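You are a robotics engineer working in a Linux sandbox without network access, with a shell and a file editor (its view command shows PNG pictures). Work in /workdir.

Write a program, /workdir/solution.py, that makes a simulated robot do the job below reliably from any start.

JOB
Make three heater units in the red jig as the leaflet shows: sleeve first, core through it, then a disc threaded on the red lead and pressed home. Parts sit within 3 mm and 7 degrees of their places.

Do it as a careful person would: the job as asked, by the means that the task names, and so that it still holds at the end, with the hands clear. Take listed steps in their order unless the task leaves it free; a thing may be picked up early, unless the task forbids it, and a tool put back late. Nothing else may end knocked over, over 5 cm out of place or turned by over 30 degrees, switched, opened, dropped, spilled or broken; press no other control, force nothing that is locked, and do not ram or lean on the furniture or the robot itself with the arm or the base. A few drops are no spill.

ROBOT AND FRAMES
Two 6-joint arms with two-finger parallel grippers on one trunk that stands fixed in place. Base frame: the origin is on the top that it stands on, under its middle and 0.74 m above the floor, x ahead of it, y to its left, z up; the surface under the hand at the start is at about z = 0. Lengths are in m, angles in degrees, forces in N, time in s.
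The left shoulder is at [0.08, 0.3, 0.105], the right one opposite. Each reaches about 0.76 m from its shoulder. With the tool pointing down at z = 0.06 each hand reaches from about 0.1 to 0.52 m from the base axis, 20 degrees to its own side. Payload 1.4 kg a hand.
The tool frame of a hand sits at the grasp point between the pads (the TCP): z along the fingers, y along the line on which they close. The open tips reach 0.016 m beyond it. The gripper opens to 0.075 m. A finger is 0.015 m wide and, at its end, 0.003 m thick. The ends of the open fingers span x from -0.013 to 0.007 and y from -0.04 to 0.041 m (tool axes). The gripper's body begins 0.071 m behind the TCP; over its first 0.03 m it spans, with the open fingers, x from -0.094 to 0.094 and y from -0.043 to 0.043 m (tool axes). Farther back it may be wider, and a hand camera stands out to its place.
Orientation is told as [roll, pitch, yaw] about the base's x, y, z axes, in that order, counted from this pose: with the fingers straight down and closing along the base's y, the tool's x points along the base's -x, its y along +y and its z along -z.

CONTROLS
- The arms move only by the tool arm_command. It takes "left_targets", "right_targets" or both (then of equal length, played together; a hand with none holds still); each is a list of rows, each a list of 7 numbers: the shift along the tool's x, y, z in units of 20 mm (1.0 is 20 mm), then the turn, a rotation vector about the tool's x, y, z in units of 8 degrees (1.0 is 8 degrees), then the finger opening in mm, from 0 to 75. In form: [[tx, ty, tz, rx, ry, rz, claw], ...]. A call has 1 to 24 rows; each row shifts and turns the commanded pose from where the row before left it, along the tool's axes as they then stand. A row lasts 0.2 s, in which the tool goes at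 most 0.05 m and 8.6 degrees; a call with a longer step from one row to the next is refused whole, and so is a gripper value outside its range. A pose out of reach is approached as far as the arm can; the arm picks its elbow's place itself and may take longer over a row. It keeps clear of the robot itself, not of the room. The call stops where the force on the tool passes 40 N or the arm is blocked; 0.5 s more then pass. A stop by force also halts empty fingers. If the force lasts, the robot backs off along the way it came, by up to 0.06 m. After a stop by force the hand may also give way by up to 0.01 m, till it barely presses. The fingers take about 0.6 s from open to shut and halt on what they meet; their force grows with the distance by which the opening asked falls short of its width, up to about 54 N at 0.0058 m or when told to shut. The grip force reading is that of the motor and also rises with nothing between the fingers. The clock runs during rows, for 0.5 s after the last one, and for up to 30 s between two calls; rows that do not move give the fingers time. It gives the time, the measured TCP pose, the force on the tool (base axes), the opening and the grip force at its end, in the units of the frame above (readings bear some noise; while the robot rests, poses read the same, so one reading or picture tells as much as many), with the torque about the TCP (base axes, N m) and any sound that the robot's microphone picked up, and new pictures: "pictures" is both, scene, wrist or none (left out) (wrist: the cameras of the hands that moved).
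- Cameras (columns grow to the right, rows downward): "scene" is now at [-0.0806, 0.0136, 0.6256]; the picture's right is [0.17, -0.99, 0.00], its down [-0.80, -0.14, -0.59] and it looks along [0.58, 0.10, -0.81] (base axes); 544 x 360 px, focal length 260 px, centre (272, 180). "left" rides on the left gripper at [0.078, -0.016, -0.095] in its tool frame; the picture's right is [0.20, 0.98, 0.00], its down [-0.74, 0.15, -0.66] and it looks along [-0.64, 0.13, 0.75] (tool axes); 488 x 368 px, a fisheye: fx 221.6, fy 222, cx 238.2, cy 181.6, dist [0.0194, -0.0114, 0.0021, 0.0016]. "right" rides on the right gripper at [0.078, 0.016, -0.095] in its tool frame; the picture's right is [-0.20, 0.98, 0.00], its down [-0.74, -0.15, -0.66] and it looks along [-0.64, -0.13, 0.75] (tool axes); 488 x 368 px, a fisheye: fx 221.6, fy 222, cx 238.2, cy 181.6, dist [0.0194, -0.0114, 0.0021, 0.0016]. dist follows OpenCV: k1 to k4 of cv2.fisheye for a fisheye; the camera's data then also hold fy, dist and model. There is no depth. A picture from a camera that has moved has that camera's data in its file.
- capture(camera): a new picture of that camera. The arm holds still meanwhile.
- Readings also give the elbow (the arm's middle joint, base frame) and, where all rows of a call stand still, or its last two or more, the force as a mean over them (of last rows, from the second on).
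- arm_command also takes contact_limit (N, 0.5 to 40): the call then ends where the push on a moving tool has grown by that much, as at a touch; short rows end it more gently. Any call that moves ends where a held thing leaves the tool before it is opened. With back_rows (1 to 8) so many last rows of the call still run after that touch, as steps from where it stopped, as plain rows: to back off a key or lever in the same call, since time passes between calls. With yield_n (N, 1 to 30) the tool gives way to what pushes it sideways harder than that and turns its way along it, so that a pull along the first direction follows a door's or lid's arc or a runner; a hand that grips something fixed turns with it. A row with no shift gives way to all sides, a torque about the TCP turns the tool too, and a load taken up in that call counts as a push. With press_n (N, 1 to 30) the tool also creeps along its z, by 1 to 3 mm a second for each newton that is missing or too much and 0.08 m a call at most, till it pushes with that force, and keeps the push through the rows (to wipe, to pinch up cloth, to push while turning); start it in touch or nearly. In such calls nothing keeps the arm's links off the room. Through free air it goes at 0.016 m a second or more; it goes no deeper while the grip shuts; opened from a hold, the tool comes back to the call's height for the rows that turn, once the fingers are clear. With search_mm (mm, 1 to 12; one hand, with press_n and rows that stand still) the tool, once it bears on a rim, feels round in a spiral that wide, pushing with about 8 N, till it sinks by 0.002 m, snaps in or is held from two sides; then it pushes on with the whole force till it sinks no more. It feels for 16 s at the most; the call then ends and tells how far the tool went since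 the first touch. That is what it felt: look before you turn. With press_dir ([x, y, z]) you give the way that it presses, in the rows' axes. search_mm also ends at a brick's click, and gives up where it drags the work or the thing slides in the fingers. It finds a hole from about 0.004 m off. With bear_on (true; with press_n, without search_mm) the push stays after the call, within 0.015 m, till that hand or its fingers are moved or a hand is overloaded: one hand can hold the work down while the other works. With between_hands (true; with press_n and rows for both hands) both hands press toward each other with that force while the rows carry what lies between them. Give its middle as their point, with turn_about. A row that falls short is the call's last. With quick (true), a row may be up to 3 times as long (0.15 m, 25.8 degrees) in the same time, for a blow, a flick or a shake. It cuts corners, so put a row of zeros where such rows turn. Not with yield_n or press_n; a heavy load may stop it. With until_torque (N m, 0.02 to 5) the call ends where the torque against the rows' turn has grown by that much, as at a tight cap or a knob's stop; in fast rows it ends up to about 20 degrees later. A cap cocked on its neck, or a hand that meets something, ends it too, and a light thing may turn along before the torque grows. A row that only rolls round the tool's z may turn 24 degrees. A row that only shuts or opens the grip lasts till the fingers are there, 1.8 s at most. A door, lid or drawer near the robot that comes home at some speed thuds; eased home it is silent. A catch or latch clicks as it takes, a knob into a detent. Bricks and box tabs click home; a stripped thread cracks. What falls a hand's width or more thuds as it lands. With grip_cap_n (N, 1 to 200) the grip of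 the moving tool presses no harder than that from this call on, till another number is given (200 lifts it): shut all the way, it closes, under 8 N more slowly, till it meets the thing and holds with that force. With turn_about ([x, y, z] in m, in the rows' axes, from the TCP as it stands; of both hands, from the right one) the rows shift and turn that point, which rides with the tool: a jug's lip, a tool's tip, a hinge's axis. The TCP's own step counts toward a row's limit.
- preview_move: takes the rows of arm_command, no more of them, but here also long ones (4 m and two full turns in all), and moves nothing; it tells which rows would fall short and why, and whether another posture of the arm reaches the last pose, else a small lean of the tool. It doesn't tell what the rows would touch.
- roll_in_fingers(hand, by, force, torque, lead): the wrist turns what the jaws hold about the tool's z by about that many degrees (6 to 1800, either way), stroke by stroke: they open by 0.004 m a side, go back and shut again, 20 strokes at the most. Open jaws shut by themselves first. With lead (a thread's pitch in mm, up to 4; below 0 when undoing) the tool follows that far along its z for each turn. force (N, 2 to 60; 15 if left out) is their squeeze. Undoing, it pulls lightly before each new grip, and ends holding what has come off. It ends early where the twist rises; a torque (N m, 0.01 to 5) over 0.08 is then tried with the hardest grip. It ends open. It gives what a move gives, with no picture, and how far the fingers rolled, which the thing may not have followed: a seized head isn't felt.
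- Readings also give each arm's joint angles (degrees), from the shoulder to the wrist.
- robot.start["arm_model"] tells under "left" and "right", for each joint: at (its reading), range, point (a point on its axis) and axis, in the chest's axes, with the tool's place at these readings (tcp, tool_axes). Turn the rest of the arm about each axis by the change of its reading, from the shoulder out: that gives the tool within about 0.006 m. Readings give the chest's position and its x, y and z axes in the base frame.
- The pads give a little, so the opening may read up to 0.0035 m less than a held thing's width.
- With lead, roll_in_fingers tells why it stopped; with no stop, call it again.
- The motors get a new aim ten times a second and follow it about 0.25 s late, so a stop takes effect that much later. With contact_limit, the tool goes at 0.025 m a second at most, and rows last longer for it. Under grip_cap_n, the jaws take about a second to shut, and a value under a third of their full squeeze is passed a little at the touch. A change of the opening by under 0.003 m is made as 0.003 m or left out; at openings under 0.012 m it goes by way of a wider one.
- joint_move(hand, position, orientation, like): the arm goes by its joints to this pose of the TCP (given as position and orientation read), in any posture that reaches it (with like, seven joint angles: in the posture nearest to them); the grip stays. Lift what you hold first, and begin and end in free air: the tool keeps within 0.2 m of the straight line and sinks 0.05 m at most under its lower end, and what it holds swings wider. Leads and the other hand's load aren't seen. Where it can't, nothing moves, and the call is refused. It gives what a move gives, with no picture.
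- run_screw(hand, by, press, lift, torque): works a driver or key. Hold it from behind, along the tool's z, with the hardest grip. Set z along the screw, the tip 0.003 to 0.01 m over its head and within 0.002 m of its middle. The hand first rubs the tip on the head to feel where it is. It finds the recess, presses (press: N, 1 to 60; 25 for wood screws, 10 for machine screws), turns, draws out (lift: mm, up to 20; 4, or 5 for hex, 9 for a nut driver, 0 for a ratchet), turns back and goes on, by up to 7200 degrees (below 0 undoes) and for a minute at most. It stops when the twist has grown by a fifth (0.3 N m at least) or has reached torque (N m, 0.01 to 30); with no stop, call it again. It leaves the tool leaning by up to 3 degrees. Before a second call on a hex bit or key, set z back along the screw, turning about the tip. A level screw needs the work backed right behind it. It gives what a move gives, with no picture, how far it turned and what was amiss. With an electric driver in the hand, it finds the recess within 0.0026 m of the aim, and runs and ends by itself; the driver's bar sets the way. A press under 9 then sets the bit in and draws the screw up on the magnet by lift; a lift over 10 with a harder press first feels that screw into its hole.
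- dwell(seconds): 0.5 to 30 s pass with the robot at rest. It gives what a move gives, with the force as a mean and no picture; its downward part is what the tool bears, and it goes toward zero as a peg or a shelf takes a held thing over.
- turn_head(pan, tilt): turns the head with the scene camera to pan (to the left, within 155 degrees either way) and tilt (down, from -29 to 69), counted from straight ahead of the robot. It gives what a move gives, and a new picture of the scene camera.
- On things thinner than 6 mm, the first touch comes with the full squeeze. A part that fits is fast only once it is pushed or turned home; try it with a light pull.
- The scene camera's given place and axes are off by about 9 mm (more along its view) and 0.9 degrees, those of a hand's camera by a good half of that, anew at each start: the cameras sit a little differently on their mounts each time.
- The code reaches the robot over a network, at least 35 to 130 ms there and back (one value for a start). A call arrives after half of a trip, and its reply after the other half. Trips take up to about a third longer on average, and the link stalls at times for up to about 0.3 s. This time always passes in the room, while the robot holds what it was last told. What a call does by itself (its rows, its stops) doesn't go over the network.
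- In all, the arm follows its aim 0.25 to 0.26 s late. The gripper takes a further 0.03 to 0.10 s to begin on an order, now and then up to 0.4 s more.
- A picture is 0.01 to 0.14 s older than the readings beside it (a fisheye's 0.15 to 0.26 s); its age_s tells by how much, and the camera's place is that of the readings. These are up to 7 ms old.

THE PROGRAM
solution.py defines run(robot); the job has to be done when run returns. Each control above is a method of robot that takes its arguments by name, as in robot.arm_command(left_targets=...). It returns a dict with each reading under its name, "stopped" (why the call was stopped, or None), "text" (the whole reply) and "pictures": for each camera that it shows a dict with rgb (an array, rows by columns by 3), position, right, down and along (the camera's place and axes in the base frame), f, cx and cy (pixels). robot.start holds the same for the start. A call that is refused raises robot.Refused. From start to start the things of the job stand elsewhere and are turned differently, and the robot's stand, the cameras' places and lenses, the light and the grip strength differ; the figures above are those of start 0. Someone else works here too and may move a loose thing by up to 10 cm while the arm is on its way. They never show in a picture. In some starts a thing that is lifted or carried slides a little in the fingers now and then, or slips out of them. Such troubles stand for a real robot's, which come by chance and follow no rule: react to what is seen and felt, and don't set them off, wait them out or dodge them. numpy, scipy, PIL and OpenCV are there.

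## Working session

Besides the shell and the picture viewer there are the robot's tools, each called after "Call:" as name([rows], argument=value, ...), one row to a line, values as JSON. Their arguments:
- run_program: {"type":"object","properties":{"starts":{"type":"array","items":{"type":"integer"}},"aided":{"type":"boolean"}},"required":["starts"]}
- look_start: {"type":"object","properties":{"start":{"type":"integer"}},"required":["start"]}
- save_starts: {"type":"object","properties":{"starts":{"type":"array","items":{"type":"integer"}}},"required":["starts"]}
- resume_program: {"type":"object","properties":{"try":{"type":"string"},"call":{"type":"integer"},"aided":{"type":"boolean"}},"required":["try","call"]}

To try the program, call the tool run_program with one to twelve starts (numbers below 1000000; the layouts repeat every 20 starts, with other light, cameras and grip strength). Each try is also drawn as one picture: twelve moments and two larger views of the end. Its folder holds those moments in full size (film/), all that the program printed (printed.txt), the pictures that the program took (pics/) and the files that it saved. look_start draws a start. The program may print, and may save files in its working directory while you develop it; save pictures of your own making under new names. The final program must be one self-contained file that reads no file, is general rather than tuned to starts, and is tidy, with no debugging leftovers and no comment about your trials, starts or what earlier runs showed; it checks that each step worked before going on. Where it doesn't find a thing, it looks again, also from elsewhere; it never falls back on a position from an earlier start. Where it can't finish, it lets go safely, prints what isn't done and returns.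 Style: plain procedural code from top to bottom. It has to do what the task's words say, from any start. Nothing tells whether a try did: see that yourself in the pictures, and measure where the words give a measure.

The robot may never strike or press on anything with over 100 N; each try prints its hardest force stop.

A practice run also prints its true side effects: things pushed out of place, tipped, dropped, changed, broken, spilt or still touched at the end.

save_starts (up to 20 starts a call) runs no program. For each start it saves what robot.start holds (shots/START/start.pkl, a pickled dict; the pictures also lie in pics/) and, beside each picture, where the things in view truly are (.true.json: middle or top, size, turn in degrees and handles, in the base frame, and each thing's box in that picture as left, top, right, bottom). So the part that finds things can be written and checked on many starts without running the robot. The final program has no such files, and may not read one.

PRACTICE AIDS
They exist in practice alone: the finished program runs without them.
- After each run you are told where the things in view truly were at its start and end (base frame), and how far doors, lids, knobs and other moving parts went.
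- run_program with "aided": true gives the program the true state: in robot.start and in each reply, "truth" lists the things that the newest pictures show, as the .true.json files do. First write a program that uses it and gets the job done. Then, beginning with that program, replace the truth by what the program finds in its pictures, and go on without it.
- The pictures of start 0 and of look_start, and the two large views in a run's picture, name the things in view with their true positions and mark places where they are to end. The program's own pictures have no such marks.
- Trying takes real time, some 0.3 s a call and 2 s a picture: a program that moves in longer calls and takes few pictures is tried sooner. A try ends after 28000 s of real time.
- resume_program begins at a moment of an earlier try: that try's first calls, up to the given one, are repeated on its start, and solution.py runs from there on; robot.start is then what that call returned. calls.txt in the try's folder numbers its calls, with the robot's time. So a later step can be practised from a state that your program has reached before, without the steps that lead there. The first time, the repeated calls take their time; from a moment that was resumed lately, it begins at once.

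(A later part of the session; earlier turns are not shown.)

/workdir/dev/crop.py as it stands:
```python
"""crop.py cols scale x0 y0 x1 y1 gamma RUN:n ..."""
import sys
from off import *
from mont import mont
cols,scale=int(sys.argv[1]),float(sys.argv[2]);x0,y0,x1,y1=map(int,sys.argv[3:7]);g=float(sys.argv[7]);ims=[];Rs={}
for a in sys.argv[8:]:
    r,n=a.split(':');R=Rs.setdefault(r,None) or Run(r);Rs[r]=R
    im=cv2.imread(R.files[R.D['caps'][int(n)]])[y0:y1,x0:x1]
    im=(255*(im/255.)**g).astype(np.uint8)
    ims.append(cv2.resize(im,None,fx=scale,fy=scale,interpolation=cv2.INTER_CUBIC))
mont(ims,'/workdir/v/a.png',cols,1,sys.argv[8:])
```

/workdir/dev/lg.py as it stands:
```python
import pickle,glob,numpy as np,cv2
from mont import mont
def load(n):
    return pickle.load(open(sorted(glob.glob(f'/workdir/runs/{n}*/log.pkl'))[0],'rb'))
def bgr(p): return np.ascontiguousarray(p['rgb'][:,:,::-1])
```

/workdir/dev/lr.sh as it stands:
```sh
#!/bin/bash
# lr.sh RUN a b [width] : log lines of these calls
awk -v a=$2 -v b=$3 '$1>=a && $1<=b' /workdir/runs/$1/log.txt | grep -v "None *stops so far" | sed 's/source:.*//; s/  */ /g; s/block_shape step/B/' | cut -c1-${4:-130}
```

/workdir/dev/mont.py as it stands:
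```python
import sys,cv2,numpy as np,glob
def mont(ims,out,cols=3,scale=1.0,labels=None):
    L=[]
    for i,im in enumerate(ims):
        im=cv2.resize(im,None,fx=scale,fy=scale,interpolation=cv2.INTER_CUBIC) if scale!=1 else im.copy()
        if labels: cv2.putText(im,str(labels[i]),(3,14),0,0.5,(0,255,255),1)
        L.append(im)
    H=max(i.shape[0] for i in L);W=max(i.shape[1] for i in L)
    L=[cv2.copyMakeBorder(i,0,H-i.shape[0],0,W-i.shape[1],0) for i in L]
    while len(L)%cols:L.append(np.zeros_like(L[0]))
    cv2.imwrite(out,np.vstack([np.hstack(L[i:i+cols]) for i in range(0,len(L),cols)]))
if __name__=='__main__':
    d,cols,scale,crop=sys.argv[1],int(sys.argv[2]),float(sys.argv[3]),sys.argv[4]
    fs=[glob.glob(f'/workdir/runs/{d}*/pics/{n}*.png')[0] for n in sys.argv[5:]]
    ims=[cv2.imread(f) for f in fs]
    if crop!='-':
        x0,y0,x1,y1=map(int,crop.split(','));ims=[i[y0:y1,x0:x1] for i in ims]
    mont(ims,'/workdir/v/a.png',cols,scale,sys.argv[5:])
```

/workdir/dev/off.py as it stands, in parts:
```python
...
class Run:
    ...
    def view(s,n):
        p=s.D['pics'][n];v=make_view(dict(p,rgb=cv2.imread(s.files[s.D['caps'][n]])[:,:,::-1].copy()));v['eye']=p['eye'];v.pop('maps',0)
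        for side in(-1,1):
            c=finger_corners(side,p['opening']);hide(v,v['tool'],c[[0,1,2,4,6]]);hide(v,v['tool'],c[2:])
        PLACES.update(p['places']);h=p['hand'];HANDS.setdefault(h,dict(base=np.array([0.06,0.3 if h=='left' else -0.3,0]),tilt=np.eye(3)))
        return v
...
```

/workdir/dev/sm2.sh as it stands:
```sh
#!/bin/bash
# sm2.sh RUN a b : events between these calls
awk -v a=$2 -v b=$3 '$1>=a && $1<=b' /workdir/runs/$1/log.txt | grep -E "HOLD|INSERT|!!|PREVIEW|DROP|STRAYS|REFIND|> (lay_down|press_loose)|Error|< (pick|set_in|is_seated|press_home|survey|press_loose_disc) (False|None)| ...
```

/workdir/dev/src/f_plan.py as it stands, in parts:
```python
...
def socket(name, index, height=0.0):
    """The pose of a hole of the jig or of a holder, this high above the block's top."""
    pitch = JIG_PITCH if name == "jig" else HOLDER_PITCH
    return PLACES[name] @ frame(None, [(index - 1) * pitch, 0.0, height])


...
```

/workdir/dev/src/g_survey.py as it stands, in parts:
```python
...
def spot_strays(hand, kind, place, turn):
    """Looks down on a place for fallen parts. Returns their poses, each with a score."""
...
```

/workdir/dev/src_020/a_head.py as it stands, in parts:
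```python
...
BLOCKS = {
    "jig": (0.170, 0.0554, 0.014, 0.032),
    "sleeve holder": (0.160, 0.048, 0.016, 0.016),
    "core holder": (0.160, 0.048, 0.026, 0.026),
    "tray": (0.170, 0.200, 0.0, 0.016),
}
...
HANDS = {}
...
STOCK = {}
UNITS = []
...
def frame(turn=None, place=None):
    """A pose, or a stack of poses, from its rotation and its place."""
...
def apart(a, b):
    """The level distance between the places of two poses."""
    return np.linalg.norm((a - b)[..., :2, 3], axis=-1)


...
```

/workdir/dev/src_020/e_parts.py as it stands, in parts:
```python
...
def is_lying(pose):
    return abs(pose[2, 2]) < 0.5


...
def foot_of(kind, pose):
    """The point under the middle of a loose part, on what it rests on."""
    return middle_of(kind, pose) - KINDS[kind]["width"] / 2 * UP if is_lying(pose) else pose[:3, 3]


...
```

```bash
cd /workdir/dev; n=$(grep "DROP sleeve" ../runs/021_start2/log.txt | awk '{print $1}'); ./lr.sh 021_start2 $n $((n+14)) 150 | grep -v "^ *[0-9]* *[0-9.]* \. " | head -30; echo; N=50 W=140 ./sm2.sh 021_start0 30 420
```

```text
160 204.4 DROP sleeve <321.2 -67.4 122.8|y-171.6 z21.3,4.4>
160 204.4 < set_in False
163 209.3 > is_seated right sleeve 2
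164 209.3 fit pic164 B [ 2.05 1.47 -1.51] [ 0.29 -0.39 0.16] sh 0.82 seen 1.00 sw 0.30 sc 105
164 209.3 fit pic164 B [ 0.08 -0.55 0.82] [ 0.28 -0.36 -0.93] sh 0.82 seen 1.00 sw 0.31 sc 105
164 209.3 fit pic164 sleeve step [ 1.13 -0.02 -0. ] [ 0.01 0.58 -0.01] sh 0.27 seen 1.00 sw 0.24 sc -5
167 216.7 fit pic167 B [ 1.18 0.27 -0.62] [-0.33 0.03 -0.03] sh 0.96 seen 0.94 sw 0.40 sc 112
167 216.7 fit pic167 B [-4.68 -2.01 0.56] [-0.36 0.01 2.03] sh 0.96 seen 0.94 sw 0.39 sc 112
167 216.7 fit pic167 sleeve step [-0.02 -0.04 0. ] [ 0.01 -0. 0. ] sh 0.02 seen 1.00 sw 0.34 sc -14
170 224.0 fit pic170 B [-1.12 -0.26 1.9 ] [0.65 0.03 0. ] sh 0.89 seen 1.00 sw 0.03 sc 118
170 224.0 fit pic170 B [4.77 1.99 2.54] [0.63 0.01 2.02] sh 0.89 seen 1.00 sw 0.03 sc 118
170 224.0 fit pic170 sleeve step [ 0.9 0.17 -0. ] [-0.05 0.28 -0. ] sh 0.11 seen 1.00 sw 0.24 sc -12
170 224.0 < is_seated False
170 224.0 > take_stock sleeve
170 224.0 > survey right sleeve holder
172 229.0 spot sleeve holder [<338.0 -222.4 16.0|y-120.0 z0.0,0.0> 0.9005]
172 229.0 fit pic172 B [-0.82 2.32 -0.38] [-0.47 0.39 -1.1 ] sh 0.88 seen 1.00 sw -0.04 sc 108
172 229.0 fit pic172 B [ 1.9 1.6 -0.4] [-0.47 0.38 -1.11] sh 0.88 seen 1.00 sw -0.03 sc 108
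172 229.0 < survey pic172
172 229.0 fit pic172 sleeve step [-0.1 -0.42 -0.02] [ 0.68 -0.08 0. ] sh 0.01 seen 1.00 sw 0.32 sc -16
172 229.0 fit pic172 sleeve step [-0.22 -0.18 -0. ] [ 0.16 -0.2 0. ] sh 0.00 seen 1.00 sw 0.28 sc -16
172 229.0 fit pic172 sleeve step [ 0.67 -1.25 -0.1 ] [2.41 1.29 0. ] sh 0.14 seen 1.00 sw 0.40 sc -13
172 229.0 > find_stray sleeve
174 235.5 fit pic174 B [ 2. 1.22 -2.14] [-0.36 -0.45 0.01] sh 0.97 seen 0.94 sw 0.42 sc 113
174 235.5 fit pic174 B [-3.92 -1.03 0.1 ] [-0.37 -0.47 2.05] sh 0.97 seen 0.94 sw 0.42 sc 113
174 235.5 STRAYS right sleeve [321.2 -67.4 122.8] 30 [317 17 32]y85 0.81 [ 316 -121 0]up 0.63 [323 -23 32]up 0.61 [374 -25 0]y89 0.49

33 !! arm_command None heard: thud
35 DROP sleeve <317.1 -60.8 171.1|y-169.1 z20.1,7.2>
35 < set_in False
45 < is_seated False
50 STRAYS right sleeve [317.1 -60.8 171.1] 30 [372 -69 0]y89 0.5 [373 21 0]y89 0.5 [372 -32 0]y89 0.5 [373 58 0]y89 0.51
53 STRAYS right sleeve [317.1 -60.8 171.1] -30 [348 -83 32]y89 0.6 [361 -101 0]y0 0.6 [348 57 32]y89 0.6 [379 7 0]y89 0.58
55 STRAYS right sleeve [317.1 -60.8 171.1] 0 [349 55 32]y95 0.6 [309 69 32]y175 0.6 [349 -86 32]y89 0.6 [378 7 0]y89 0.59
57 STRAYS right sleeve [319.2 -12.8 34.46] 30 [354 115 0]y0 0.6 [339 72 32]y170 0.5 [369 25 0]y89 0.5 [368 -74 0]y89 0.56
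60 STRAYS right sleeve [319.2 -12.8 34.46] -30 [326 94 0]y0 0.7 [308 72 32]y0 0.7 [350 57 32]y89 0.6 [348 -84 32]y89 0.62
60 < grip {cost:5.2 hand:right pick:[180 -42] hole:2 set:[9.2 48] way:1}
63 REFIND pic63 sleeve 15 [2.2 11. 0. ] yaw 165.0 score 0.43
65 REFIND pic65 sleeve 2 [0.5 -0.5 0. ] yaw 150.0 score 0.41
76 REFIND pic76 sleeve 3 [2. -2. 0.] yaw 135.0 score 0.54
83 REFIND pic83 sleeve 1.5 [3.5 -3. 0. ] yaw 138.0 score 0.56
99 STRAYS left sleeve [307.7 71.6 32. ] 30 [313 90 0]up 0.7 [349 -36 32]y89 0.6 [379 20 0]y89 0.6 [349 -57 32]y89 0.58
102 STRAYS left sleeve [307.7 71.6 32. ] -30 [377 12 0]y89 0.5 [377 38 0]y89 0.5 [355 -28 32]y89 0.5 [353 63 32]y95 0.56
104 STRAYS left sleeve [307.7 71.6 32. ] 0 [352 36 32]y89 0.6 [352 -42 32]y89 0.5 [352 57 32]y89 0.5 [380 45 0]y89 0.55
106 STRAYS left sleeve [355.7 120.2 24.94] 30 [322 91 0]up 0.5 [353 17 32]y89 0.5 [377 -4 0]y89 0.5 [295 248 0]y80 0.53
109 STRAYS left sleeve [355.7 120.2 24.94] -30 [316 92 0]up 0.6 [346 205 4]up 0.5 [352 55 32]y89 0.5 [368 32 0]y95 0.48
111 < grip {cost:1.5 hand:right pick:[-12.3 20] hole:1 set:[10.8 20]}
138 HOLD sleeve d [-0.7 -0.2 1.5 ] [0. 0. -0.] mouth [0. 0. 0.] true [324. -6.] z32 tilt 0
170 INSERT sleeve above seat -1.6 set [10.8 20] miss [0.5 -0.53] F [-1. -0.2 11. ] true [327. -20.] z16 tilt 0
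174 < grip {cost:0.8 hand:right pick:[-22.3 20] hole:0 set:[19.1 20]}
202 HOLD sleeve d [-1.4 -0.2 1.22] [-0. -0. -0.] mouth [-55. 0. 0.] true [331. 22.] z32 tilt 0
225 INSERT sleeve above seat -1.5 set [19.1 20] miss [0.3 0.3 ] F [-0.6 -1.5 11.4] true [327. 35.] z16 tilt 0
229 < grip {cost:0.6 hand:right pick:[90 20] hole:2 set:[9.6 20]}
232 REFIND pic232 sleeve 15 [12.1 -30.8 0. ] yaw 0.0 score 0.89
234 REFIND pic234 sleeve 2 [-1.5 6.5 0. ] yaw 0.0 score 0.52
243 REFIND pic243 sleeve 3 [-0.5 6. 0. ] yaw 0.0 score 0.64
248 REFIND pic248 sleeve 1.5 [3.5 1.5 0. ] yaw 0.0 score 0.69
260 STRAYS left sleeve [315.7 92.2 0. ] 30 [316 90 0]up 0.5 [349 43 32]y89 0.5 [352 211 4]y80 0.5 [381 -20 0]y89 0.55
263 STRAYS left sleeve [315.7 92.2 0. ] -30 [316 91 0]up 0.6 [354 60 32]y89 0.5 [355 -30 32]y89 0.5 [354 39 32]y89 0.54
265 STRAYS left sleeve [315.7 92.2 0. ] 0 [352 -32 32]y89 0.5 [379 13 0]y89 0.5 [351 43 32]y89 0.5 [379 -23 0]y89 0.53
267 STRAYS left sleeve [355.3 120.9 25.91] 30 [323 90 0]up 0.6 [353 18 32]y89 0.5 [317 73 0]y80 0.5 [377 13 0]y89 0.54
270 STRAYS left sleeve [355.3 120.9 25.91] -30 [315 91 0]up 0.6 [353 60 32]y89 0.5 [347 202 4]up 0.5 [353 33 32]y89 0.53
272 STRAYS left sleeve [355.3 120.9 25.91] 0 [441 238 4]y115 0.7 [375 3 0]y89 0.5 [351 58 32]y95 0.5 [351 33 32]y89 0.54
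277 STRAYS right sleeve [320.6 -12.0 35.82] 30 [339 86 0]y70 0.8 [357 113 0]y175 0.5 [371 96 0]y89 0.5 [309 72 32]y5 0.56
280 STRAYS right sleeve [320.6 -12.0 35.82] -30 [324 95 0]y0 0.7 [351 -6 0]y19 0.6 [362 -108 0]y0 0.6 [308 71 32]y5 0.62
282 STRAYS right sleeve [320.6 -12.0 35.82] 0 [345 74 0]y55 0.8 [347 -85 32]y89 0.6 [357 101 0]y175 0.6 [372 87 0]y95 0.61
287 STRAYS left sleeve [320.6 -12.0 35.82] 30 [332 -121 0]y155 0.7 [311 -97 32]y160 0.6 [353 -78 32]y89 0.6 [381 -91 0]y89 0.61
290 STRAYS left sleeve [320.6 -12.0 35.82] -30 [357 -76 32]y89 0.5 [362 -132 0]y5 0.5 [344 -94 32]y5 0.5 [312 -94 32]y155 0.54
292 STRAYS left sleeve [320.6 -12.0 35.82] 0 [321 44 32]up 0.6 [365 -126 0]y0 0.5 [378 15 0]y89 0.5 [354 -78 32]y89 0.58
295 STRAYS left sleeve [390. 254. 16.] 30 [301 237 0]up 0.6 [350 211 4]up 0.5 [382 271 4]y40 0.5 [355 207 4]y29 0.47
298 STRAYS left sleeve [390. 254. 16.] -30 [322 141 0]y29 0.7 [287 241 0]up 0.6 [328 165 0]y59 0.6 [376 279 4]up 0.46
300 STRAYS left sleeve [390. 254. 16.] 0 [322 151 0]y70 0.7 [301 244 4]y95 0.6 [382 270 4]y15 0.5 [346 204 4]up 0.50
304 STRAYS right sleeve [386.2 -76.5 30.02] 30 [327 51 32]y85 0.8 [505 -123 0]y15 0.7 [501 -78 26]y25 0.7 [469 -133 26]y15 0.78
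307 STRAYS right sleeve [386.2 -76.5 30.02] -30 [516 -156 0]y175 0.6 [490 -148 0]up 0.6 [474 -144 26]y165 0.6 [454 -196 26]y145 0.57
309 STRAYS right sleeve [386.2 -76.5 30.02] 0 [330 48 32]y70 0.7 [516 -138 0]y0 0.7 [493 -201 0]y5 0.7 [472 -138 26]y0 0.68
314 STRAYS left sleeve [386.2 -76.5 30.02] 30 [318 -109 0]up 0.6 [516 -162 0]y155 0.6 [340 -97 32]y5 0.6 [355 -81 32]y89 0.54
317 STRAYS left sleeve [386.2 -76.5 30.02] -30 [505 -193 0]y105 0.8 [508 -111 0]up 0.6 [495 -99 26]y140 0.6 [474 -150 26]y119 0.60
```

```bash
cd /workdir/dev; N=22 W=150 ./sm2.sh 021_start2 174 330; grep -n -A6 "> is_seated right sleeve 2" ../runs/021_start2/log.txt | tail -8 | cut -c1-140; grep -c "left the tool" ../runs/0[12]*/log.txt | grep -v ":0"; ls -d ../runs/01[0-8]* | wc -l
```

```text
174 STRAYS right sleeve [321.2 -67.4 122.8] 30 [317 17 32]y85 0.8 [316 -121 0]up 0.6 [323 -23 32]up 0.6 [374 -25 0]y89 0.49
177 STRAYS right sleeve [321.2 -67.4 122.8] -30 [320 22 32]y75 0.9 [319 32 32]up 0.6 [353 55 32]y89 0.5 [380 -86 0]y89 0.49
179 < grip {cost:9.8 hand:left pick:[75 -42] hole:2 set:[-10.8 48] way:0}
182 REFIND pic182 sleeve 15 [-2.2 -7.7 0. ] yaw 76.5 score 0.94
185 REFIND pic185 sleeve 2 [1. -1.5 0. ] yaw 76.5 score 0.94
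198 REFIND pic198 sleeve 3 [1. -1. 0.] yaw 76.5 score 0.93
200 REFIND pic200 sleeve 1.5 [-0.5 -2. 0. ] yaw 81.0 score 0.93
224 HOLD sleeve d [2.5 0.0 0.72] [0. -0. 0.] mouth [55. -0. 0.] true [339. -65.] z64 tilt 89
256 INSERT sleeve above seat 2.4 set [-10.8 48] miss [0.8 0.83] F [-4.5 1.9 8.3] true [330. -76.] z52 tilt 89
264 < grip {cost:2.9 hand:right pick:[-1.3 30] hole:2 set:[0.9 30]}
292 HOLD core d [-0.4 -0.0 1.72] [-0. 0. 0.] mouth [55.1 -0.4 13.95] true [324. -61.] z31 tilt 1
238:163 209.3 > is_seated right sleeve 2
239-164 209.3   fit pic164 block_shape step [ 2.05  1.47 -1.51] [ 0.29 -0.39  0.16] sh 0.82 seen 1.00 sw 0.30 sc 105
240-164 209.3   fit pic164 block_shape step [ 0.08 -0.55  0.82] [ 0.28 -0.36 -0.93] sh 0.82 seen 1.00 sw 0.31 sc 105
241-164 209.3   fit pic164 sleeve step [ 1.13 -0.02 -0.  ] [ 0.01  0.58 -0.01] sh 0.27 seen 1.00 sw 0.24 sc -5
242-165 215.8   . right 24 lag [0.97 0.66 1.5 ] [0.6 -0.1 0.7] 0.026 0
243-166 216.7   . right 1 lag [0.97 0.66 1.5 ] [-0.5 0.7 1.2] 0.026 0.1
244-167 216.7   fit pic167 block_shape step [ 1.18  0.27 -0.62] [-0.33  0.03 -0.03] sh 0.96 seen 0.94 sw 0.40 sc 112
../runs/018_start25/log.txt:1
../runs/020_start2/log.txt:1
../runs/020_start25/log.txt:2
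../runs/020_start3/log.txt:1
../runs/020_start9/log.txt:1
45
```

```bash
cd /workdir/dev; n=$(grep "DROP core" ../runs/021_start25/log.txt | awk '{print $1}'); N=42 W=125 ./sm2.sh 021_start25 $n 1300 | grep -v REFIND; cat t_loose.py | head -30; cat off.py
```

```text
402 DROP core <245.4 185.8 173.2|y175.9 z11.2,3.4>
402 < set_in False
411 < is_seated False
415 STRAYS left core [245.4 185.8 173.2] 30 [252 158 0]y130 0.8 [276 128 0]y-52 0.6 [189 309 32]y62 0.59
418 STRAYS left core [245.4 185.8 173.2] -30 [252 159 0]y127 0.8 [267 141 0]y-50 0.5 [279 125 0]y-52 0.5 [238 176 0]y127 0.46
418 < grip {cost:20.0 hand:left pick:[-52.5 0]}
448 LAY
465 STRAYS left core [130.7 83.8 15.38] 30 [134 87 16]y157 0.8 [167 71 0]y-19 0.6 [185 62 0]y-22 0.5 [109 93 0]y157 0.48
468 STRAYS left core [130.7 83.8 15.38] -30 [134 89 16]y157 0.8 [170 63 0]y-17 0.5 [154 81 16]y157 0.4 [55 -25 0]y72 0.43
468 PREVIEW left hand would fall short: row 12 (row 12: joint 4 at its end (1 is at the shoulder); short by 0.0 m and 3.0 deg
468 PREVIEW left hand would fall short: row 12 (row 12: joint 4 at its end (1 is at the shoulder); short by 0.0 m and 3.0 deg
468 PREVIEW left hand would fall short: row 12 (row 12: joint 4 at its end (1 is at the shoulder); short by 0.0 m and 3.0 deg
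468 < grip {cost:20.6 hand:left pick:[-22.5 0]}
487 LAY
504 STRAYS left core [132.6 95.9 14.5 ] 30 [135 98 16]y172 0.8 [178 87 0]y-5 0.6 [157 95 16]y-5 0.5 [108 96 0]y172 0.44
507 STRAYS left core [132.6 95.9 14.5 ] -30 [139 98 16]y172 0.8 [177 83 0]y-2 0.5 [160 95 16]y-5 0.5 [55 -27 0]y72 0.49
509 < grip {cost:8.0 hand:right pick:[172.5 -42] hole:1 set:[-270 48] way:0}
519 STRAYS left core [139.1 97.9 16. ] 30 [138 98 16]y172 0.8 [164 91 0]y-5 0.6 [185 88 0]y-5 0.5 [117 101 16]y172 0.54
522 STRAYS left core [139.1 97.9 16. ] -30 [138 98 16]y172 0.8 [176 83 0]y-2 0.6 [159 95 16]y-7 0.4 [54 -26 0]y70 0.46
524 < grip {cost:12.6 hand:right pick:[172.5 -42] hole:1 set:[-270 48] way:0}
534 STRAYS left core [138.1 98.4 16. ] 30 [137 99 16]y172 0.8 [179 90 0]y-5 0.6 [158 97 16]y-5 0.5 [116 102 16]y172 0.54
537 STRAYS left core [138.1 98.4 16. ] -30 [140 99 16]y172 0.8 [179 84 0]y-5 0.6 [163 96 16]y-5 0.47
539 < grip {cost:17.5 hand:right pick:[172.5 -42] hole:1 set:[-270 48] way:0}
549 STRAYS left core [140.1 98.9 16. ] 30 [136 99 16]y172 0.8 [178 89 0]y-5 0.6 [157 96 16]y-5 0.5 [108 98 0]y-7 0.48
552 STRAYS left core [140.1 98.9 16. ] -30 [136 99 16]y172 0.8 [174 84 0]y-2 0.5 [157 96 16]y-5 0.47
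552 < grip {cost:21.0 hand:left pick:[-7.5 0]}
584 LAY
from off import *
import sys
from multiprocessing import Pool
def one(r):
    R=Run(r);out=[]
    log=open(R.d+'/log.txt').read().split('\n')
    for n in [int(l.split()[0]) for l in log if ' GRID ' in l]:
        v=R.view(n);c=v['tool'][:3,3]+0.0
        for kind in KINDS:
            t0=time.time();f=spot_loose(v,kind,c,0.13);dt=time.time()-t0
            T=[t for t in R.D['truth'][n] if t['name']=='large '+kind]
            used=set()
            for p,s in f:
                m=middle_of(kind,p) if kind!='core' else apply(p,0.0425*UP)
                d=[np.linalg.norm(m[:2]-t['centre'][:2]) for t in T];k=int(np.argmin(d)) if T else -1
                ok=T and d[k]<0.022 and (T[k]['tilt']>45)==is_lying(p) and k not in used
                if ok: used.add(k)
                out.append((r,n,kind,'lie' if is_lying(p) else 'up','hit' if ok else 'false',s,m,d[k] if T else 9,dt))
            for k,t in enumerate(T):
                if k not in used and np.abs(np.array(t['centre'])-c)[:2].max()<0.1: out.append((r,n,kind,'lie' if t['tilt']>45 else 'up','miss',0,np.array(t['centre']),t['tilt'],dt))
    return out
if __name__=='__main__':
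    out=sum(Pool(4).map(one,[d.split('/')[-1] for d in sorted(glob.glob('/workdir/runs/019_*'))]),[])
    pickle.dump(out,open('/tmp/loose.pkl','wb'))
    for kind in KINDS:
        for st in('lie','up'):
            for w in('hit','false','miss'):
                s=sorted([o[5] for o in out if o[2:5]==(kind,st,w)],reverse=True)
                if s: print(kind,st,w,len(s),np.round(np.percentile(s,[0,10,25,50,75,90,100]),2))
    print('time',np.percentile([o[8] for o in out],[50,100]))
import glob,pickle,time
from lg import *
for f in sorted(glob.glob('/workdir/dev/src/*.py')): exec(compile(open(f).read(),f,'exec'))
np.set_printoptions(precision=2,suppress=True,linewidth=200)
def overlay(view,items,centre=None,half=40,scale=5):
    im=np.ascontiguousarray(view['rgb'][:,:,::-1]).copy()
    if centre is None: x0,y0=0,0
    else:
        x0=int(np.clip(centre[0]-half,0,im.shape[1]-2*half));y0=int(np.clip(centre[1]-half,0,im.shape[0]-2*half));im=im[y0:y0+2*half,x0:x0+2*half]
    im=cv2.resize(im,None,fx=scale,fy=scale,interpolation=cv2.INTER_CUBIC)
    for shape,pose,col in items:
        o=shape(view,apply(inverse(pose),view['eye'][:3,3]));px,n,seen=outline_pixels(view,pose,o)
        for p,s in zip(px,seen):
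            q=(p-[x0,y0]+0.5)*scale-0.5
            if np.abs(q).max()<5000: cv2.circle(im,tuple(np.round(q*16).astype(int).tolist()),16 if scale>1.6 else 8,col if s else (255,0,255),-1,cv2.LINE_AA,4)
    return im
def relook(reply,hand):
    global take_picture
    LINK['reply']=reply
    take_picture=lambda c: make_view(reply['pictures'][c])
    return look(hand)
class Run:
    def __init__(s,n):
        s.d=sorted(glob.glob(f'/workdir/runs/{n}')+glob.glob(f'/workdir/runs/{n}_*'))[0];s.D=pickle.load(open(s.d+'/dbg.pkl','rb'))
        f=sorted(glob.glob(s.d+'/pics/*.png'),key=lambda f:(int(f.split('/')[-1].split('_')[0]),f));s.files=[x for x in f if not x.split('/')[-1].startswith('000_')]
    def view(s,n):
        p=s.D['pics'][n];v=make_view(dict(p,rgb=cv2.imread(s.files[s.D['caps'][n]])[:,:,::-1].copy()));v['eye']=p['eye'];v.pop('maps',0)
        for side in(-1,1):
            c=finger_corners(side,p['opening']);hide(v,v['tool'],c[[0,1,2,4,6]]);hide(v,v['tool'],c[2:])
        PLACES.update(p['places']);h=p['hand'];HANDS.setdefault(h,dict(base=np.array([0.06,0.3 if h=='left' else -0.3,0]),tilt=np.eye(3)))
        return v
def rep_(t,P,r): print(t,P[:3,3]*1e3,'yaw %.1f'%bearing(P[:3,0]),'tilt',np.degrees(P[:2,2]),'sh %.2f seen %.2f sw %.2f sc %.0f'%(r['share'],r['seen'],r['swell'],r['score']))
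```

```bash
cd /workdir/dev; ./lr.sh 021_start25 509 515 200 | head -14;  N=32 W=125 ./sm2.sh 021_start25 584 1000 | grep -v "REFIND\|STRAYS"; echo; n=$(grep "DROP core" ../runs/021_start3/log.txt | awk '{print $1}'); N=300 W=125 ./sm2.sh 021_start3 $n 1300 | grep -v "REFIND\|HOLD" | head -24
```

```text
509 701.0 . left 14 lag [1.05 0.78 2. ] [0.4 0.1 0.6] 0.0299 0
509 701.0 < choose_grip {cost:8.076 hand:right 
509 701.0 > pick core {cost:8.076 hand:right 
510 707.0 . right 24 lag [ 85.32 -242.57 80.93] [0.2 -0.2 0.5] 0.0299 0
511 711.2 . right 18 lag [0.02 0.03 1.53] [-0.6 0.3 0.9] 0.0299 0.1
512 711.2 REFIND pic512 core 15 None
512 711.2 > take_stock core
512 711.2 > survey left core holder
513 717.2 . right 24 lag [-25.43 196.7 10.9 ] [-0.5 0.3 0.3] 0.0299 0
514 721.4 . right 18 lag [0.57 0.4 1. ] [-0.7 1 0.1] 0.0299 0.1
515 727.1 . left 24 lag [ 1.19 1.01 33.3 ] [-0.8 0.1 -0.5] 0.0299 0.1
584 LAY
608 < grip {cost:6.0 hand:right pick:[-7.5 -42] hole:1 set:[-270 48] way:0}
656 HOLD core d [-1.4 0.4 0.49] [0. -0. 0.] mouth [-0.5 -0.1 14.1 ] true [189. 238.] z31 tilt 1
686 INSERT core above seat 23.7 set [-270 48] miss [-0.4 13.6 ] F [0.2 -1.4 8.7] true [177. 242.] z30 tilt 12
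704 HOLD core d [-12.4 0.1 1.98] [0. 8. -0.] mouth [-0.5 -0.3 14.09] true [192. 234.] z30 tilt 16
725 INSERT core above seat 28.0 set [-270 48] miss [-0.2 -0.44] F [-0.9 -8.2 10.5] true [178. 237.] z34 tilt 9
745 HOLD core d [-2.5 0.0 0.45] [-0. -0. -0.] mouth [0.2 -0.0 13.96] true [191. 241.] z31 tilt 8
773 INSERT core offset [0. -1.3 0. ] above seat 29.7 set [-270 48] miss [-0.0 -1.95] F [-0.7 -7. 8.7] true [178. 237.] z35 ti
791 HOLD core d [-0.7 0.1 0.15] [-0. 0. 0.] mouth [0.4 -0.1 13.92] true [190. 244.] z31 tilt 9
826 INSERT core offset [-0. 1.3 0. ] above seat 18.6 set [-270 48] miss [0.1 23.02] F [-0.5 -0.5 7.9] true [178. 255.] z29 ti
845 HOLD core d [0. 0. 0.] [0. 0. 0.] mouth [-0.3 -0.1 14.07] true [177. 237.] z76 tilt 37
879 INSERT core offset [-1.3 -0. 0. ] above seat 9.9 set [-270 48] miss [-3.3 11.33] F [-0.7 -2.1 7.2] true [174. 244.] z29 t
898 HOLD core d [0. 0. 0.] [0. 0. 0.] mouth [0.4 -0.1 13.93] true [175. 236.] z86 tilt 52
930 INSERT core offset [1.3 0. 0. ] above seat 4.4 set [-270 48] miss [1.5 8.89] F [0.1 -0.6 5.4] true [179. 241.] z28 tilt 5
939 < is_seated False
944 < grip {cost:1.6 hand:left pick:[1.9 20] hole:2 set:[-6.8 20]}
980 HOLD core d [-4.8 0.0 4.53] [-0. -6.5 -0. ] mouth [55.4 0.1 14.02] true [171. 190.] z31 tilt 7

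678 DROP core <177.3 184.0 157.4|y-179.5 z22.9,0.9>
678 < set_in False
687 < is_seated False
691 STRAYS left core [177.3 184. 157.4] 30
694 STRAYS left core [177.3 184. 157.4] -30 [179 115 32]y-85 0.41
696 STRAYS left core [177.3 184. 157.4] 0
701 STRAYS right core [177.3 184. 157.4] 30 [175 267 32]y92 0.5 [173 310 4]y89 0.54
704 STRAYS right core [177.3 184. 157.4] -30 [100 250 0]y-80 0.8 [190 270 32]y57 0.6 [206 298 4]y59 0.6 [181 136 32]y22 0.55
706 STRAYS right core [177.3 184. 157.4] 0 [196 314 4]y77 0.5 [185 268 32]y75 0.48
711 STRAYS left core [178.1 186.8 30.88] 30 [164 289 0]y170 0.4 [182 247 32]y47 0.43
714 STRAYS left core [178.1 186.8 30.88] -30 [180 115 32]y-85 0.4 [96 202 0]y12 0.40
716 STRAYS left core [178.1 186.8 30.88] 0
721 STRAYS right core [178.1 186.8 30.88] 30 [177 315 4]y89 0.5 [177 268 32]y89 0.58
723 PREVIEW left hand would fall short: row 12, 13 (row 12: joint 4 at its end (1 is at the shoulder); short by 0.0 m and 23.
723 PREVIEW left hand would fall short: row 12, 13 (row 12: joint 4 at its end (1 is at the shoulder); short by 0.0 m and 23.
723 PREVIEW left hand would fall short: row 12, 13 (row 12: joint 4 at its end (1 is at the shoulder); short by 0.0 m and 23.
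723 PREVIEW left hand would fall short: row 12, 13 (row 12: joint 4 at its end (1 is at the shoulder); short by 0.0 m and 23.
723 < grip {cost:32.1 hand:left pick:[-80 -5]}
730 STRAYS left core [177.1 268.3 32. ] 30
733 STRAYS left core [177.1 268.3 32. ] -30 [88 189 0]y27 0.5 [67 179 0]y-157 0.42
735 STRAYS left core [177.1 268.3 32. ] 0
740 STRAYS right core [177.1 268.3 32. ] 30 [176 315 4]y89 0.5 [175 267 32]y87 0.52
743 STRAYS right core [177.1 268.3 32. ] -30 [107 254 0]y-87 0.7 [196 270 32]y55 0.6 [217 300 4]y55 0.6 [209 147 0]y22 0.54
745 STRAYS right core [177.1 268.3 32. ] 0 [209 330 4]y70 0.5 [73 366 0]y105 0.5 [188 267 32]y70 0.5 [182 144 32]y52 0.49
```

```bash
cd /workdir/dev; ./lr.sh 021_start25 646 686 110 | sed 's/^\([0-9]*\) [0-9.]* /\1 /' | awk '{printf "%s\n",$0}' | head -48; for s in 1 9; do grep -h "INSERT.* 48\]" ../runs/021_start$s/log.txt | cut -c1-150 | sed 's/  */ /g'; done
```

```text
646 . right 1 lag [ 0.2 -0.06 1.12] [-0.5 0.3 1.2] 0.0079 50.2
647 . right 1 lag [0.4 1.04 2.32] [-0.4 -2.3 0] 0.0079 49.6
648 . right 1 lag [0.52 1.72 4.02] [0.2 -0.2 2.4] 0.0079 50.1
649 . right 1 lag [0.82 3.02 5.22] [-0.1 0.1 2.2] 0.0079 50.3
650 . right 1 lag [0.32 3.52 6.42] [-0.4 -0.4 3.9] 0.0079 49.5
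651 . right 3 lag [0.42 3.82 6.62] [0.8 -0.4 2.7] 0.0079 49.9
652 . right 1 lag [0.42 4.12 7.92] [-1 -1.2 3.3] 0.0079 50.1
653 . right 1 lag [0.72 6.02 8.92] [-0.7 -1.9 5] 0.0079 50.5
654 . right 3 lag [0.92 6.02 9.02] [-0.6 -1.7 4.1] 0.0079 49.5
655 fit pic655 B [ 0.07 1.54 -1.49] [-0.01 -0.19 -0.33] sh 0.96 seen 0.77 sw 0.27 sc 91
655 fit pic655 end_shape step [ 0. 0.26 -0.25] [-0.14 0. 0. ] sh 0.91 seen 1.00 sw -0.08 sc 19
656 . right 5 lag [-0.5 0.73 -0.89] [0 -1.1 -0.9] 0.0079 49.6
656 HOLD core d [-1.45 0.48 0.49] [ 0. -0. 0.] mouth [-0.52 -0.15 14.1 ] true [189. 238.] z31 tilt 1
657 . right 1 lag [0.55 1.34 1.38] [0.7 1.7 0.9] 0.0079 49.5
658 . right 1 lag [-0.23 0.09 1.31] [-0.1 1 0.2] 0.0079 50.3
659 . right 1 lag [-0.12 -0.32 1.22] [-0.4 -0.6 -0.1] 0.0079 50.4
660 . right 1 lag [-0.16 -0.88 1.27] [0.6 -0.6 0.1] 0.0079 49.8
661 . right 1 lag [0.31 0.15 1.69] [0.6 -0.6 0] 0.0079 50
662 . right 1 lag [0.72 0.51 1.58] [1.1 0.5 0.1] 0.0079 50.1
663 . right 1 lag [ 0. 0.42 -0.3 ] [0.1 0.7 1.2] 0.0079 50
664 fit pic664 B [-0.85 -1.85 1.33] [0.13 0.16 0.28] sh 0.96 seen 0.74 sw 0.31 sc 88
665 . right 1 lag [ 0.45 0.41 -0.01] [0.2 0.5 0] 0.0079 50
666 fit pic666 B [-0.19 0.07 0.18] [ 0.13 0. -0. ] sh 0.96 seen 0.74 sw 0.29 sc 88
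667 . right 1 lag [-0.55 0.51 1.29] [0.2 1.7 0.5] 0.0079 49.5
668 . right 1 lag [-0.75 0.01 0.99] [0 -0.1 0.7] 0.0079 49.8
669 . right 1 lag [-0.15 0.51 2.29] [0.7 1.8 1.3] 0.0079 50.1
670 . right 1 lag [-0.25 1.51 2.69] [-0.4 0.9 1.6] 0.0079 49.9
671 . right 1 lag [0.55 1.21 2.69] [-0.3 0.2 -0.8] 0.0079 49.9
672 . right 1 lag [-0.35 1.11 3.09] [0.2 1.5 0.8] 0.0079 49.7
673 . right 1 lag [-0.35 1.61 2.26] [1 -0.2 -0.4] 0.0079 49.9
674 . right 1 lag [-0.25 1.81 2.13] [0.2 -0.2 0.5] 0.0079 50
675 . right 1 lag [-0.05 2.11 3.1 ] [0.5 -0.3 0.8] 0.0079 50.6
676 . right 1 lag [-0.25 2.11 3.07] [0.2 0.2 1.3] 0.0079 49.8
677 . right 1 lag [-0.15 2.31 3.34] [0.1 -0.2 2.7] 0.0079 50
678 . right 1 lag [0.25 2.41 5.31] [0.6 -0.5 4.5] 0.0079 50.2
679 . right 1 lag [-0.05 3.21 6.98] [0.2 -3.1 6.1] 0.0079 49.8
680 . right 1 lag [0.13 4.39 9.55] [1 -1.4 5.9] 0.0079 49.9
681 . right 1 lag [ 0.13 5.59 11.42] [-0.1 -3 6.9] 0.0079 50.2
682 . right 1 lag [ 0.34 7.84 13.29] [-0.7 -2.9 7.5] 0.0079 50
683 . right 1 lag [ 0.4 9.68 15.16] [-0.4 -2 7.7] 0.0079 49.8
684 . right 1 lag [ 0.4 10.99 16.93] [0 -2.3 9.1] 0.0079 49.9
685 . right 3 lag [ 0.4 11.09 16.93] [0.2 -1.4 8.7] 0.0079 50.1
686 fit pic686 B [ 0.58 0.86 -1.88] [-0.17 -0.36 -0.37] sh 0.96 seen 0.76 sw 0.27 sc 89
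686 INSERT core offset [0. 0. 0.] above seat 23.7 set [-270 48] miss [-0.46 13.6 ] F [ 0.2 -1.4 8.7] tr
296 385.1 INSERT sleeve offset [0. 0. 0.] above seat 1.2 set [8.799 48] miss [2.42 0.05] F [-3.3 -0.2 8.1] true [327. 80.] z19 tilt 180
565 705.1 INSERT core offset [0. 0. 0.] above seat 26.9 set [3.853 48] miss [3.58 0.87] F [-2.1 -0.1 8.3] true [332. 26.] z31 tilt 2
607 740.0 INSERT core offset [0. 0. 0.] above seat 17.4 set [3.853 48] miss [-1.1 -0.4] F [-3.7 0. 7.7] true [330. 25.] z22 tilt 5
646 772.3 INSERT core offset [-1.3 -0.09 0. ] above seat 18.0 set [3.853 48] miss [-0.41 -0.21] F [-4.1 -0.1 8. ] true [330. 25.] z23 tilt 5
680 800.7 INSERT core offset [1.3 0.09 0. ] above seat 26.0 set [3.853 48] miss [ 4.71 -0.92] F [-2.5 -0.3 8.5] true [333. 24.] z31 tilt 3
729 840.4 INSERT core offset [-0.09 1.3 0. ] above seat -1.0 set [3.853 48] miss [-0.51 -0.25] F [-4.2 0.1 9.3] true [329. 25.] z4 tilt 3
184 293.8 INSERT sleeve offset [0. 0. 0.] above seat 0.5 set [21.21 48] miss [ 0.81 -0.77] F [-3.1 -1.7 8. ] true [327. 125.] z18 tilt 3
477 692.4 INSERT core offset [0. 0. 0.] above seat -1.3 set [1.266 48] miss [ 0.99 -0.21] F [-7. 0.6 11. ] true [328. 235.] z4 tilt 0
```

```bash
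cd /workdir/dev; python3 crop.py 3 1.3 0 0 488 330 0.8 021_start25:512 021_start25:655 021_start25:686 021_start3:691 021_start3:704 021_start3:733
```

```text
(no output)
```

View /workdir/v/a.png

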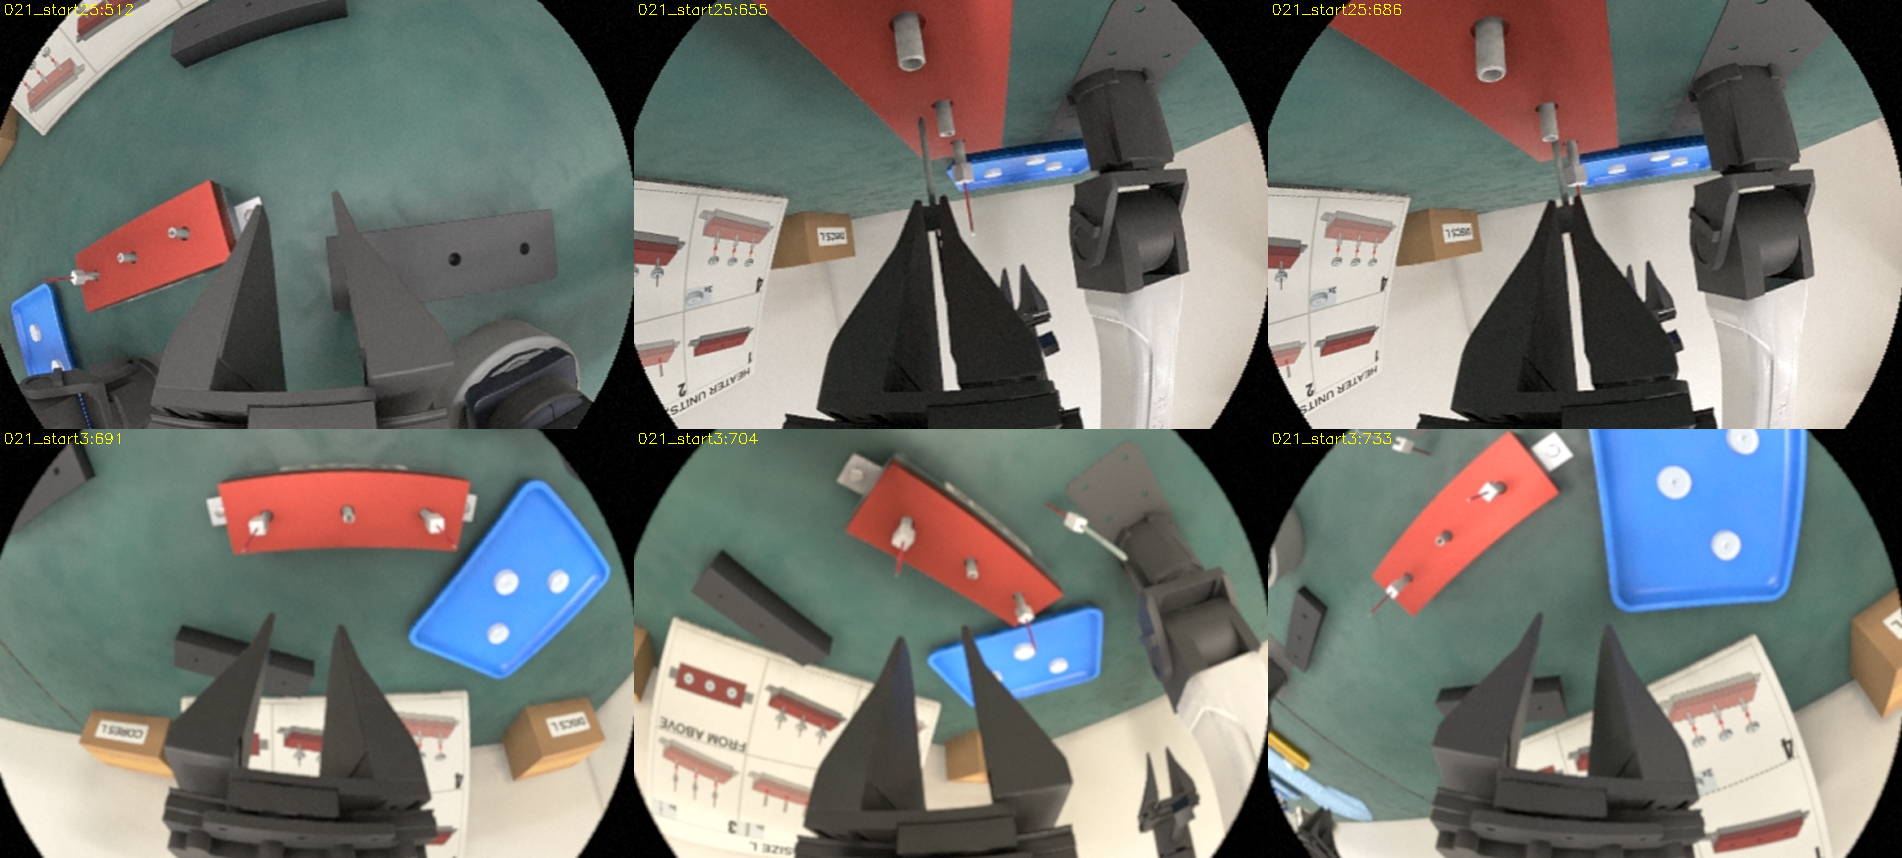

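```bash
cd /workdir/dev; for s in 1 9 25; do grep -h -B60 "INSERT.* 48\]" ../runs/021_start$s/log.txt | grep "HOLD\|INSERT" | sed 's/  */ /g; s/offset.*above//; s/mouth.*true//' | cut -c1-110 | head -8; done
cat > t_stray.py <<'P'
from off import *
import sys,re
from multiprocessing import Pool
def one(r):
    R=Run(r);out=[];units=[0,0,0];stock={}
    for l in open(R.d+'/log.txt'):
        m=re.search(r'> is_seated \w+ (\w+) (\d)',l)
        if m: hole=int(m.group(2))
        if '< is_seated True' in l: units[hole]+=1
        m=re.search(r'STRAYS (\w+) (\w+) \[([^\]]*)\]',l)
        if not m or m.group(2)=='disc': continue
        if len({o[1] for o in out if o[2]==m.group(2)})>=14: continue
        n=int(l.split()[0]);kind=m.group(2);place=np.array(m.group(3).split(),float)*1e-3
        v=R.view(n);UNITS[:]=units
        for h,s in(('left',1),('right',-1)): HANDS[h]=dict(base=np.array([0.06,0.3*s,0]),tilt=np.eye(3))
        T=R.D['truth'][n]
        STOCK.update(sleeve=[],core=[],disc=[])
        for k in('sleeve','core'):
            for t in T:
                if t['name']=='large '+k and t['tilt']<10 and t['foot_top_z'][0]<0.006 and t['foot_top_z'][0]>0.002:
                    c=np.r_[t['centre'][:2],0.004];i=min(range(3),key=lambda i:apart(socket(k+' holder',i),frame(None,c)))
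                    if apart(socket(k+' holder',i),frame(None,c))<0.03: STOCK[k].append(socket(k+' holder',i,0.004-BLOCKS[k+' holder'][3]))
        globals()['look_down_on']=lambda *a:v;globals()['sight_block']=lambda *a:True
        import off;off.look_down_on=lambda *a:v;off.sight_block=lambda *a:True
        f=spot_strays(m.group(1),kind,place,0)
        loose=[t for t in T if t['name']=='large '+kind and (t['tilt']>20 or kind=='sleeve' and not any(abs(t['foot_top_z'][0]-z)<0.0008 for z in(0.004,0.016)))]
        hit=False
        for p,s in f:
            ok=any(np.linalg.norm(foot_of(kind,p)[:2]-t['centre'][:2])<0.028 and (t['tilt']>45)==is_lying(p) for t in loose) and not hit
            hit|=ok
            out.append((r,n,kind,'hit' if ok else 'false',s,foot_of(kind,p),is_lying(p)))
        if not hit: out.append((r,n,kind,'miss' if any(np.abs(t['centre'][:2]-place[:2]).max()<0.11 for t in loose) else 'none',0,loose[0]['centre'] if loose else None,0))
    return out
if __name__=='__main__':
    out=sum(Pool(4).map(one,[d.split('/')[-1] for d in sorted(glob.glob('/workdir/runs/02[01]_*'))]),[])
    pickle.dump(out,open('/tmp/stray.pkl','wb'))
    for kind in('sleeve','core'):
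        for w in('hit','false','miss'):
            s=[o[4] for o in out if o[2:4]==(kind,w)]
            if s: print(kind,w,len(s),np.round(np.percentile(s,[0,10,25,50,75,90,100]),2))
P
time python3 t_stray.py
```

```text
266 363.6 HOLD sleeve d [ 2.57 -0.1 -0.04] [-0. 0. -0.]  [329. 96.] z32 tilt 180
296 385.1 INSERT sleeve  seat 1.2 set [8.799 48] miss [2.42 0.05] F [-3.3 -0.2 8.1] true [327. 80.] z19 tilt 1
546 691.1 HOLD core d [ 1.29 0.25 -0.18] [ 0. -3.5 -0. ]  [330. 38.] z31 tilt 2
565 705.1 INSERT core  seat 26.9 set [3.853 48] miss [3.58 0.87] F [-2.1 -0.1 8.3] true [332. 26.] z31 tilt 2
581 721.2 HOLD core d [-0.14 0.07 -0.21] [ 0. -2.5 -0. ]  [331. 39.] z31 tilt 2
607 740.0 INSERT core  seat 17.4 set [3.853 48] miss [-1.1 -0.4] F [-3.7 0. 7.7] true [330. 25.] z22 tilt 5
622 755.0 HOLD core d [ 0.35 0.08 -0.18] [-0. 0. 0.]  [333. 37.] z31 tilt 5
646 772.3 INSERT core  seat 18.0 set [3.853 48] miss [-0.41 -0.21] F [-4.1 -0.1 8. ] true [330. 25.] z23 tilt 
151 269.3 HOLD sleeve d [-1.33 0.21 0.65] [-0. 0. -0.]  [326. 139.] z31 tilt 3
184 293.8 INSERT sleeve  seat 0.5 set [21.21 48] miss [ 0.81 -0.77] F [-3.1 -1.7 8. ] true [327. 125.] z18 til
441 663.7 HOLD core d [0. 0. 0.] [0. 0. 0.]  [336. 222.] z31 tilt 2
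477 692.4 INSERT core  seat -1.3 set [1.266 48] miss [ 0.99 -0.21] F [-7. 0.6 11. ] true [328. 235.] z4 tilt 0
656 1003.1 HOLD core d [-1.45 0.48 0.49] [ 0. -0. 0.]  [189. 238.] z31 tilt 1
686 1027.2 INSERT core  seat 23.7 set [-270 48] miss [-0.46 13.6 ] F [ 0.2 -1.4 8.7] true [177. 242.] z30 tilt
704 1046.1 HOLD core d [-12.49 0.14 1.98] [ 0. 8. -0.]  [192. 234.] z30 tilt 16
725 1062.8 INSERT core  seat 28.0 set [-270 48] miss [-0.25 -0.44] F [-0.9 -8.2 10.5] true [178. 237.] z34 til
745 1083.5 HOLD core d [-2.56 0.03 0.45] [-0. -0. -0.]  [191. 241.] z31 tilt 8
773 1105.5 INSERT core  seat 29.7 set [-270 48] miss [-0.03 -1.95] F [-0.7 -7. 8.7] true [178. 237.] z35 tilt 
791 1124.2 HOLD core d [-0.74 0.13 0.15] [-0. 0. 0.]  [190. 244.] z31 tilt 9
826 1152.0 INSERT core  seat 18.6 set [-270 48] miss [ 0.14 23.02] F [-0.5 -0.5 7.9] true [178. 255.] z29 tilt
sleeve hit 62 [0.4  0.58 0.69 0.82 0.94 0.95 0.95]
sleeve false 648 [0.4  0.43 0.47 0.54 0.6  0.68 0.94]
sleeve miss 10 [0. 0. 0. 0. 0. 0. 0.]
core hit 79 [0.4  0.52 0.71 0.84 0.88 0.89 0.91]
core false 394 [0.4  0.42 0.45 0.51 0.6  0.67 0.87]
core miss 23 [0. 0. 0. 0. 0. 0. 0.]
real	1m17.424s
user	2m28.469s
sys	0m0.659s
```

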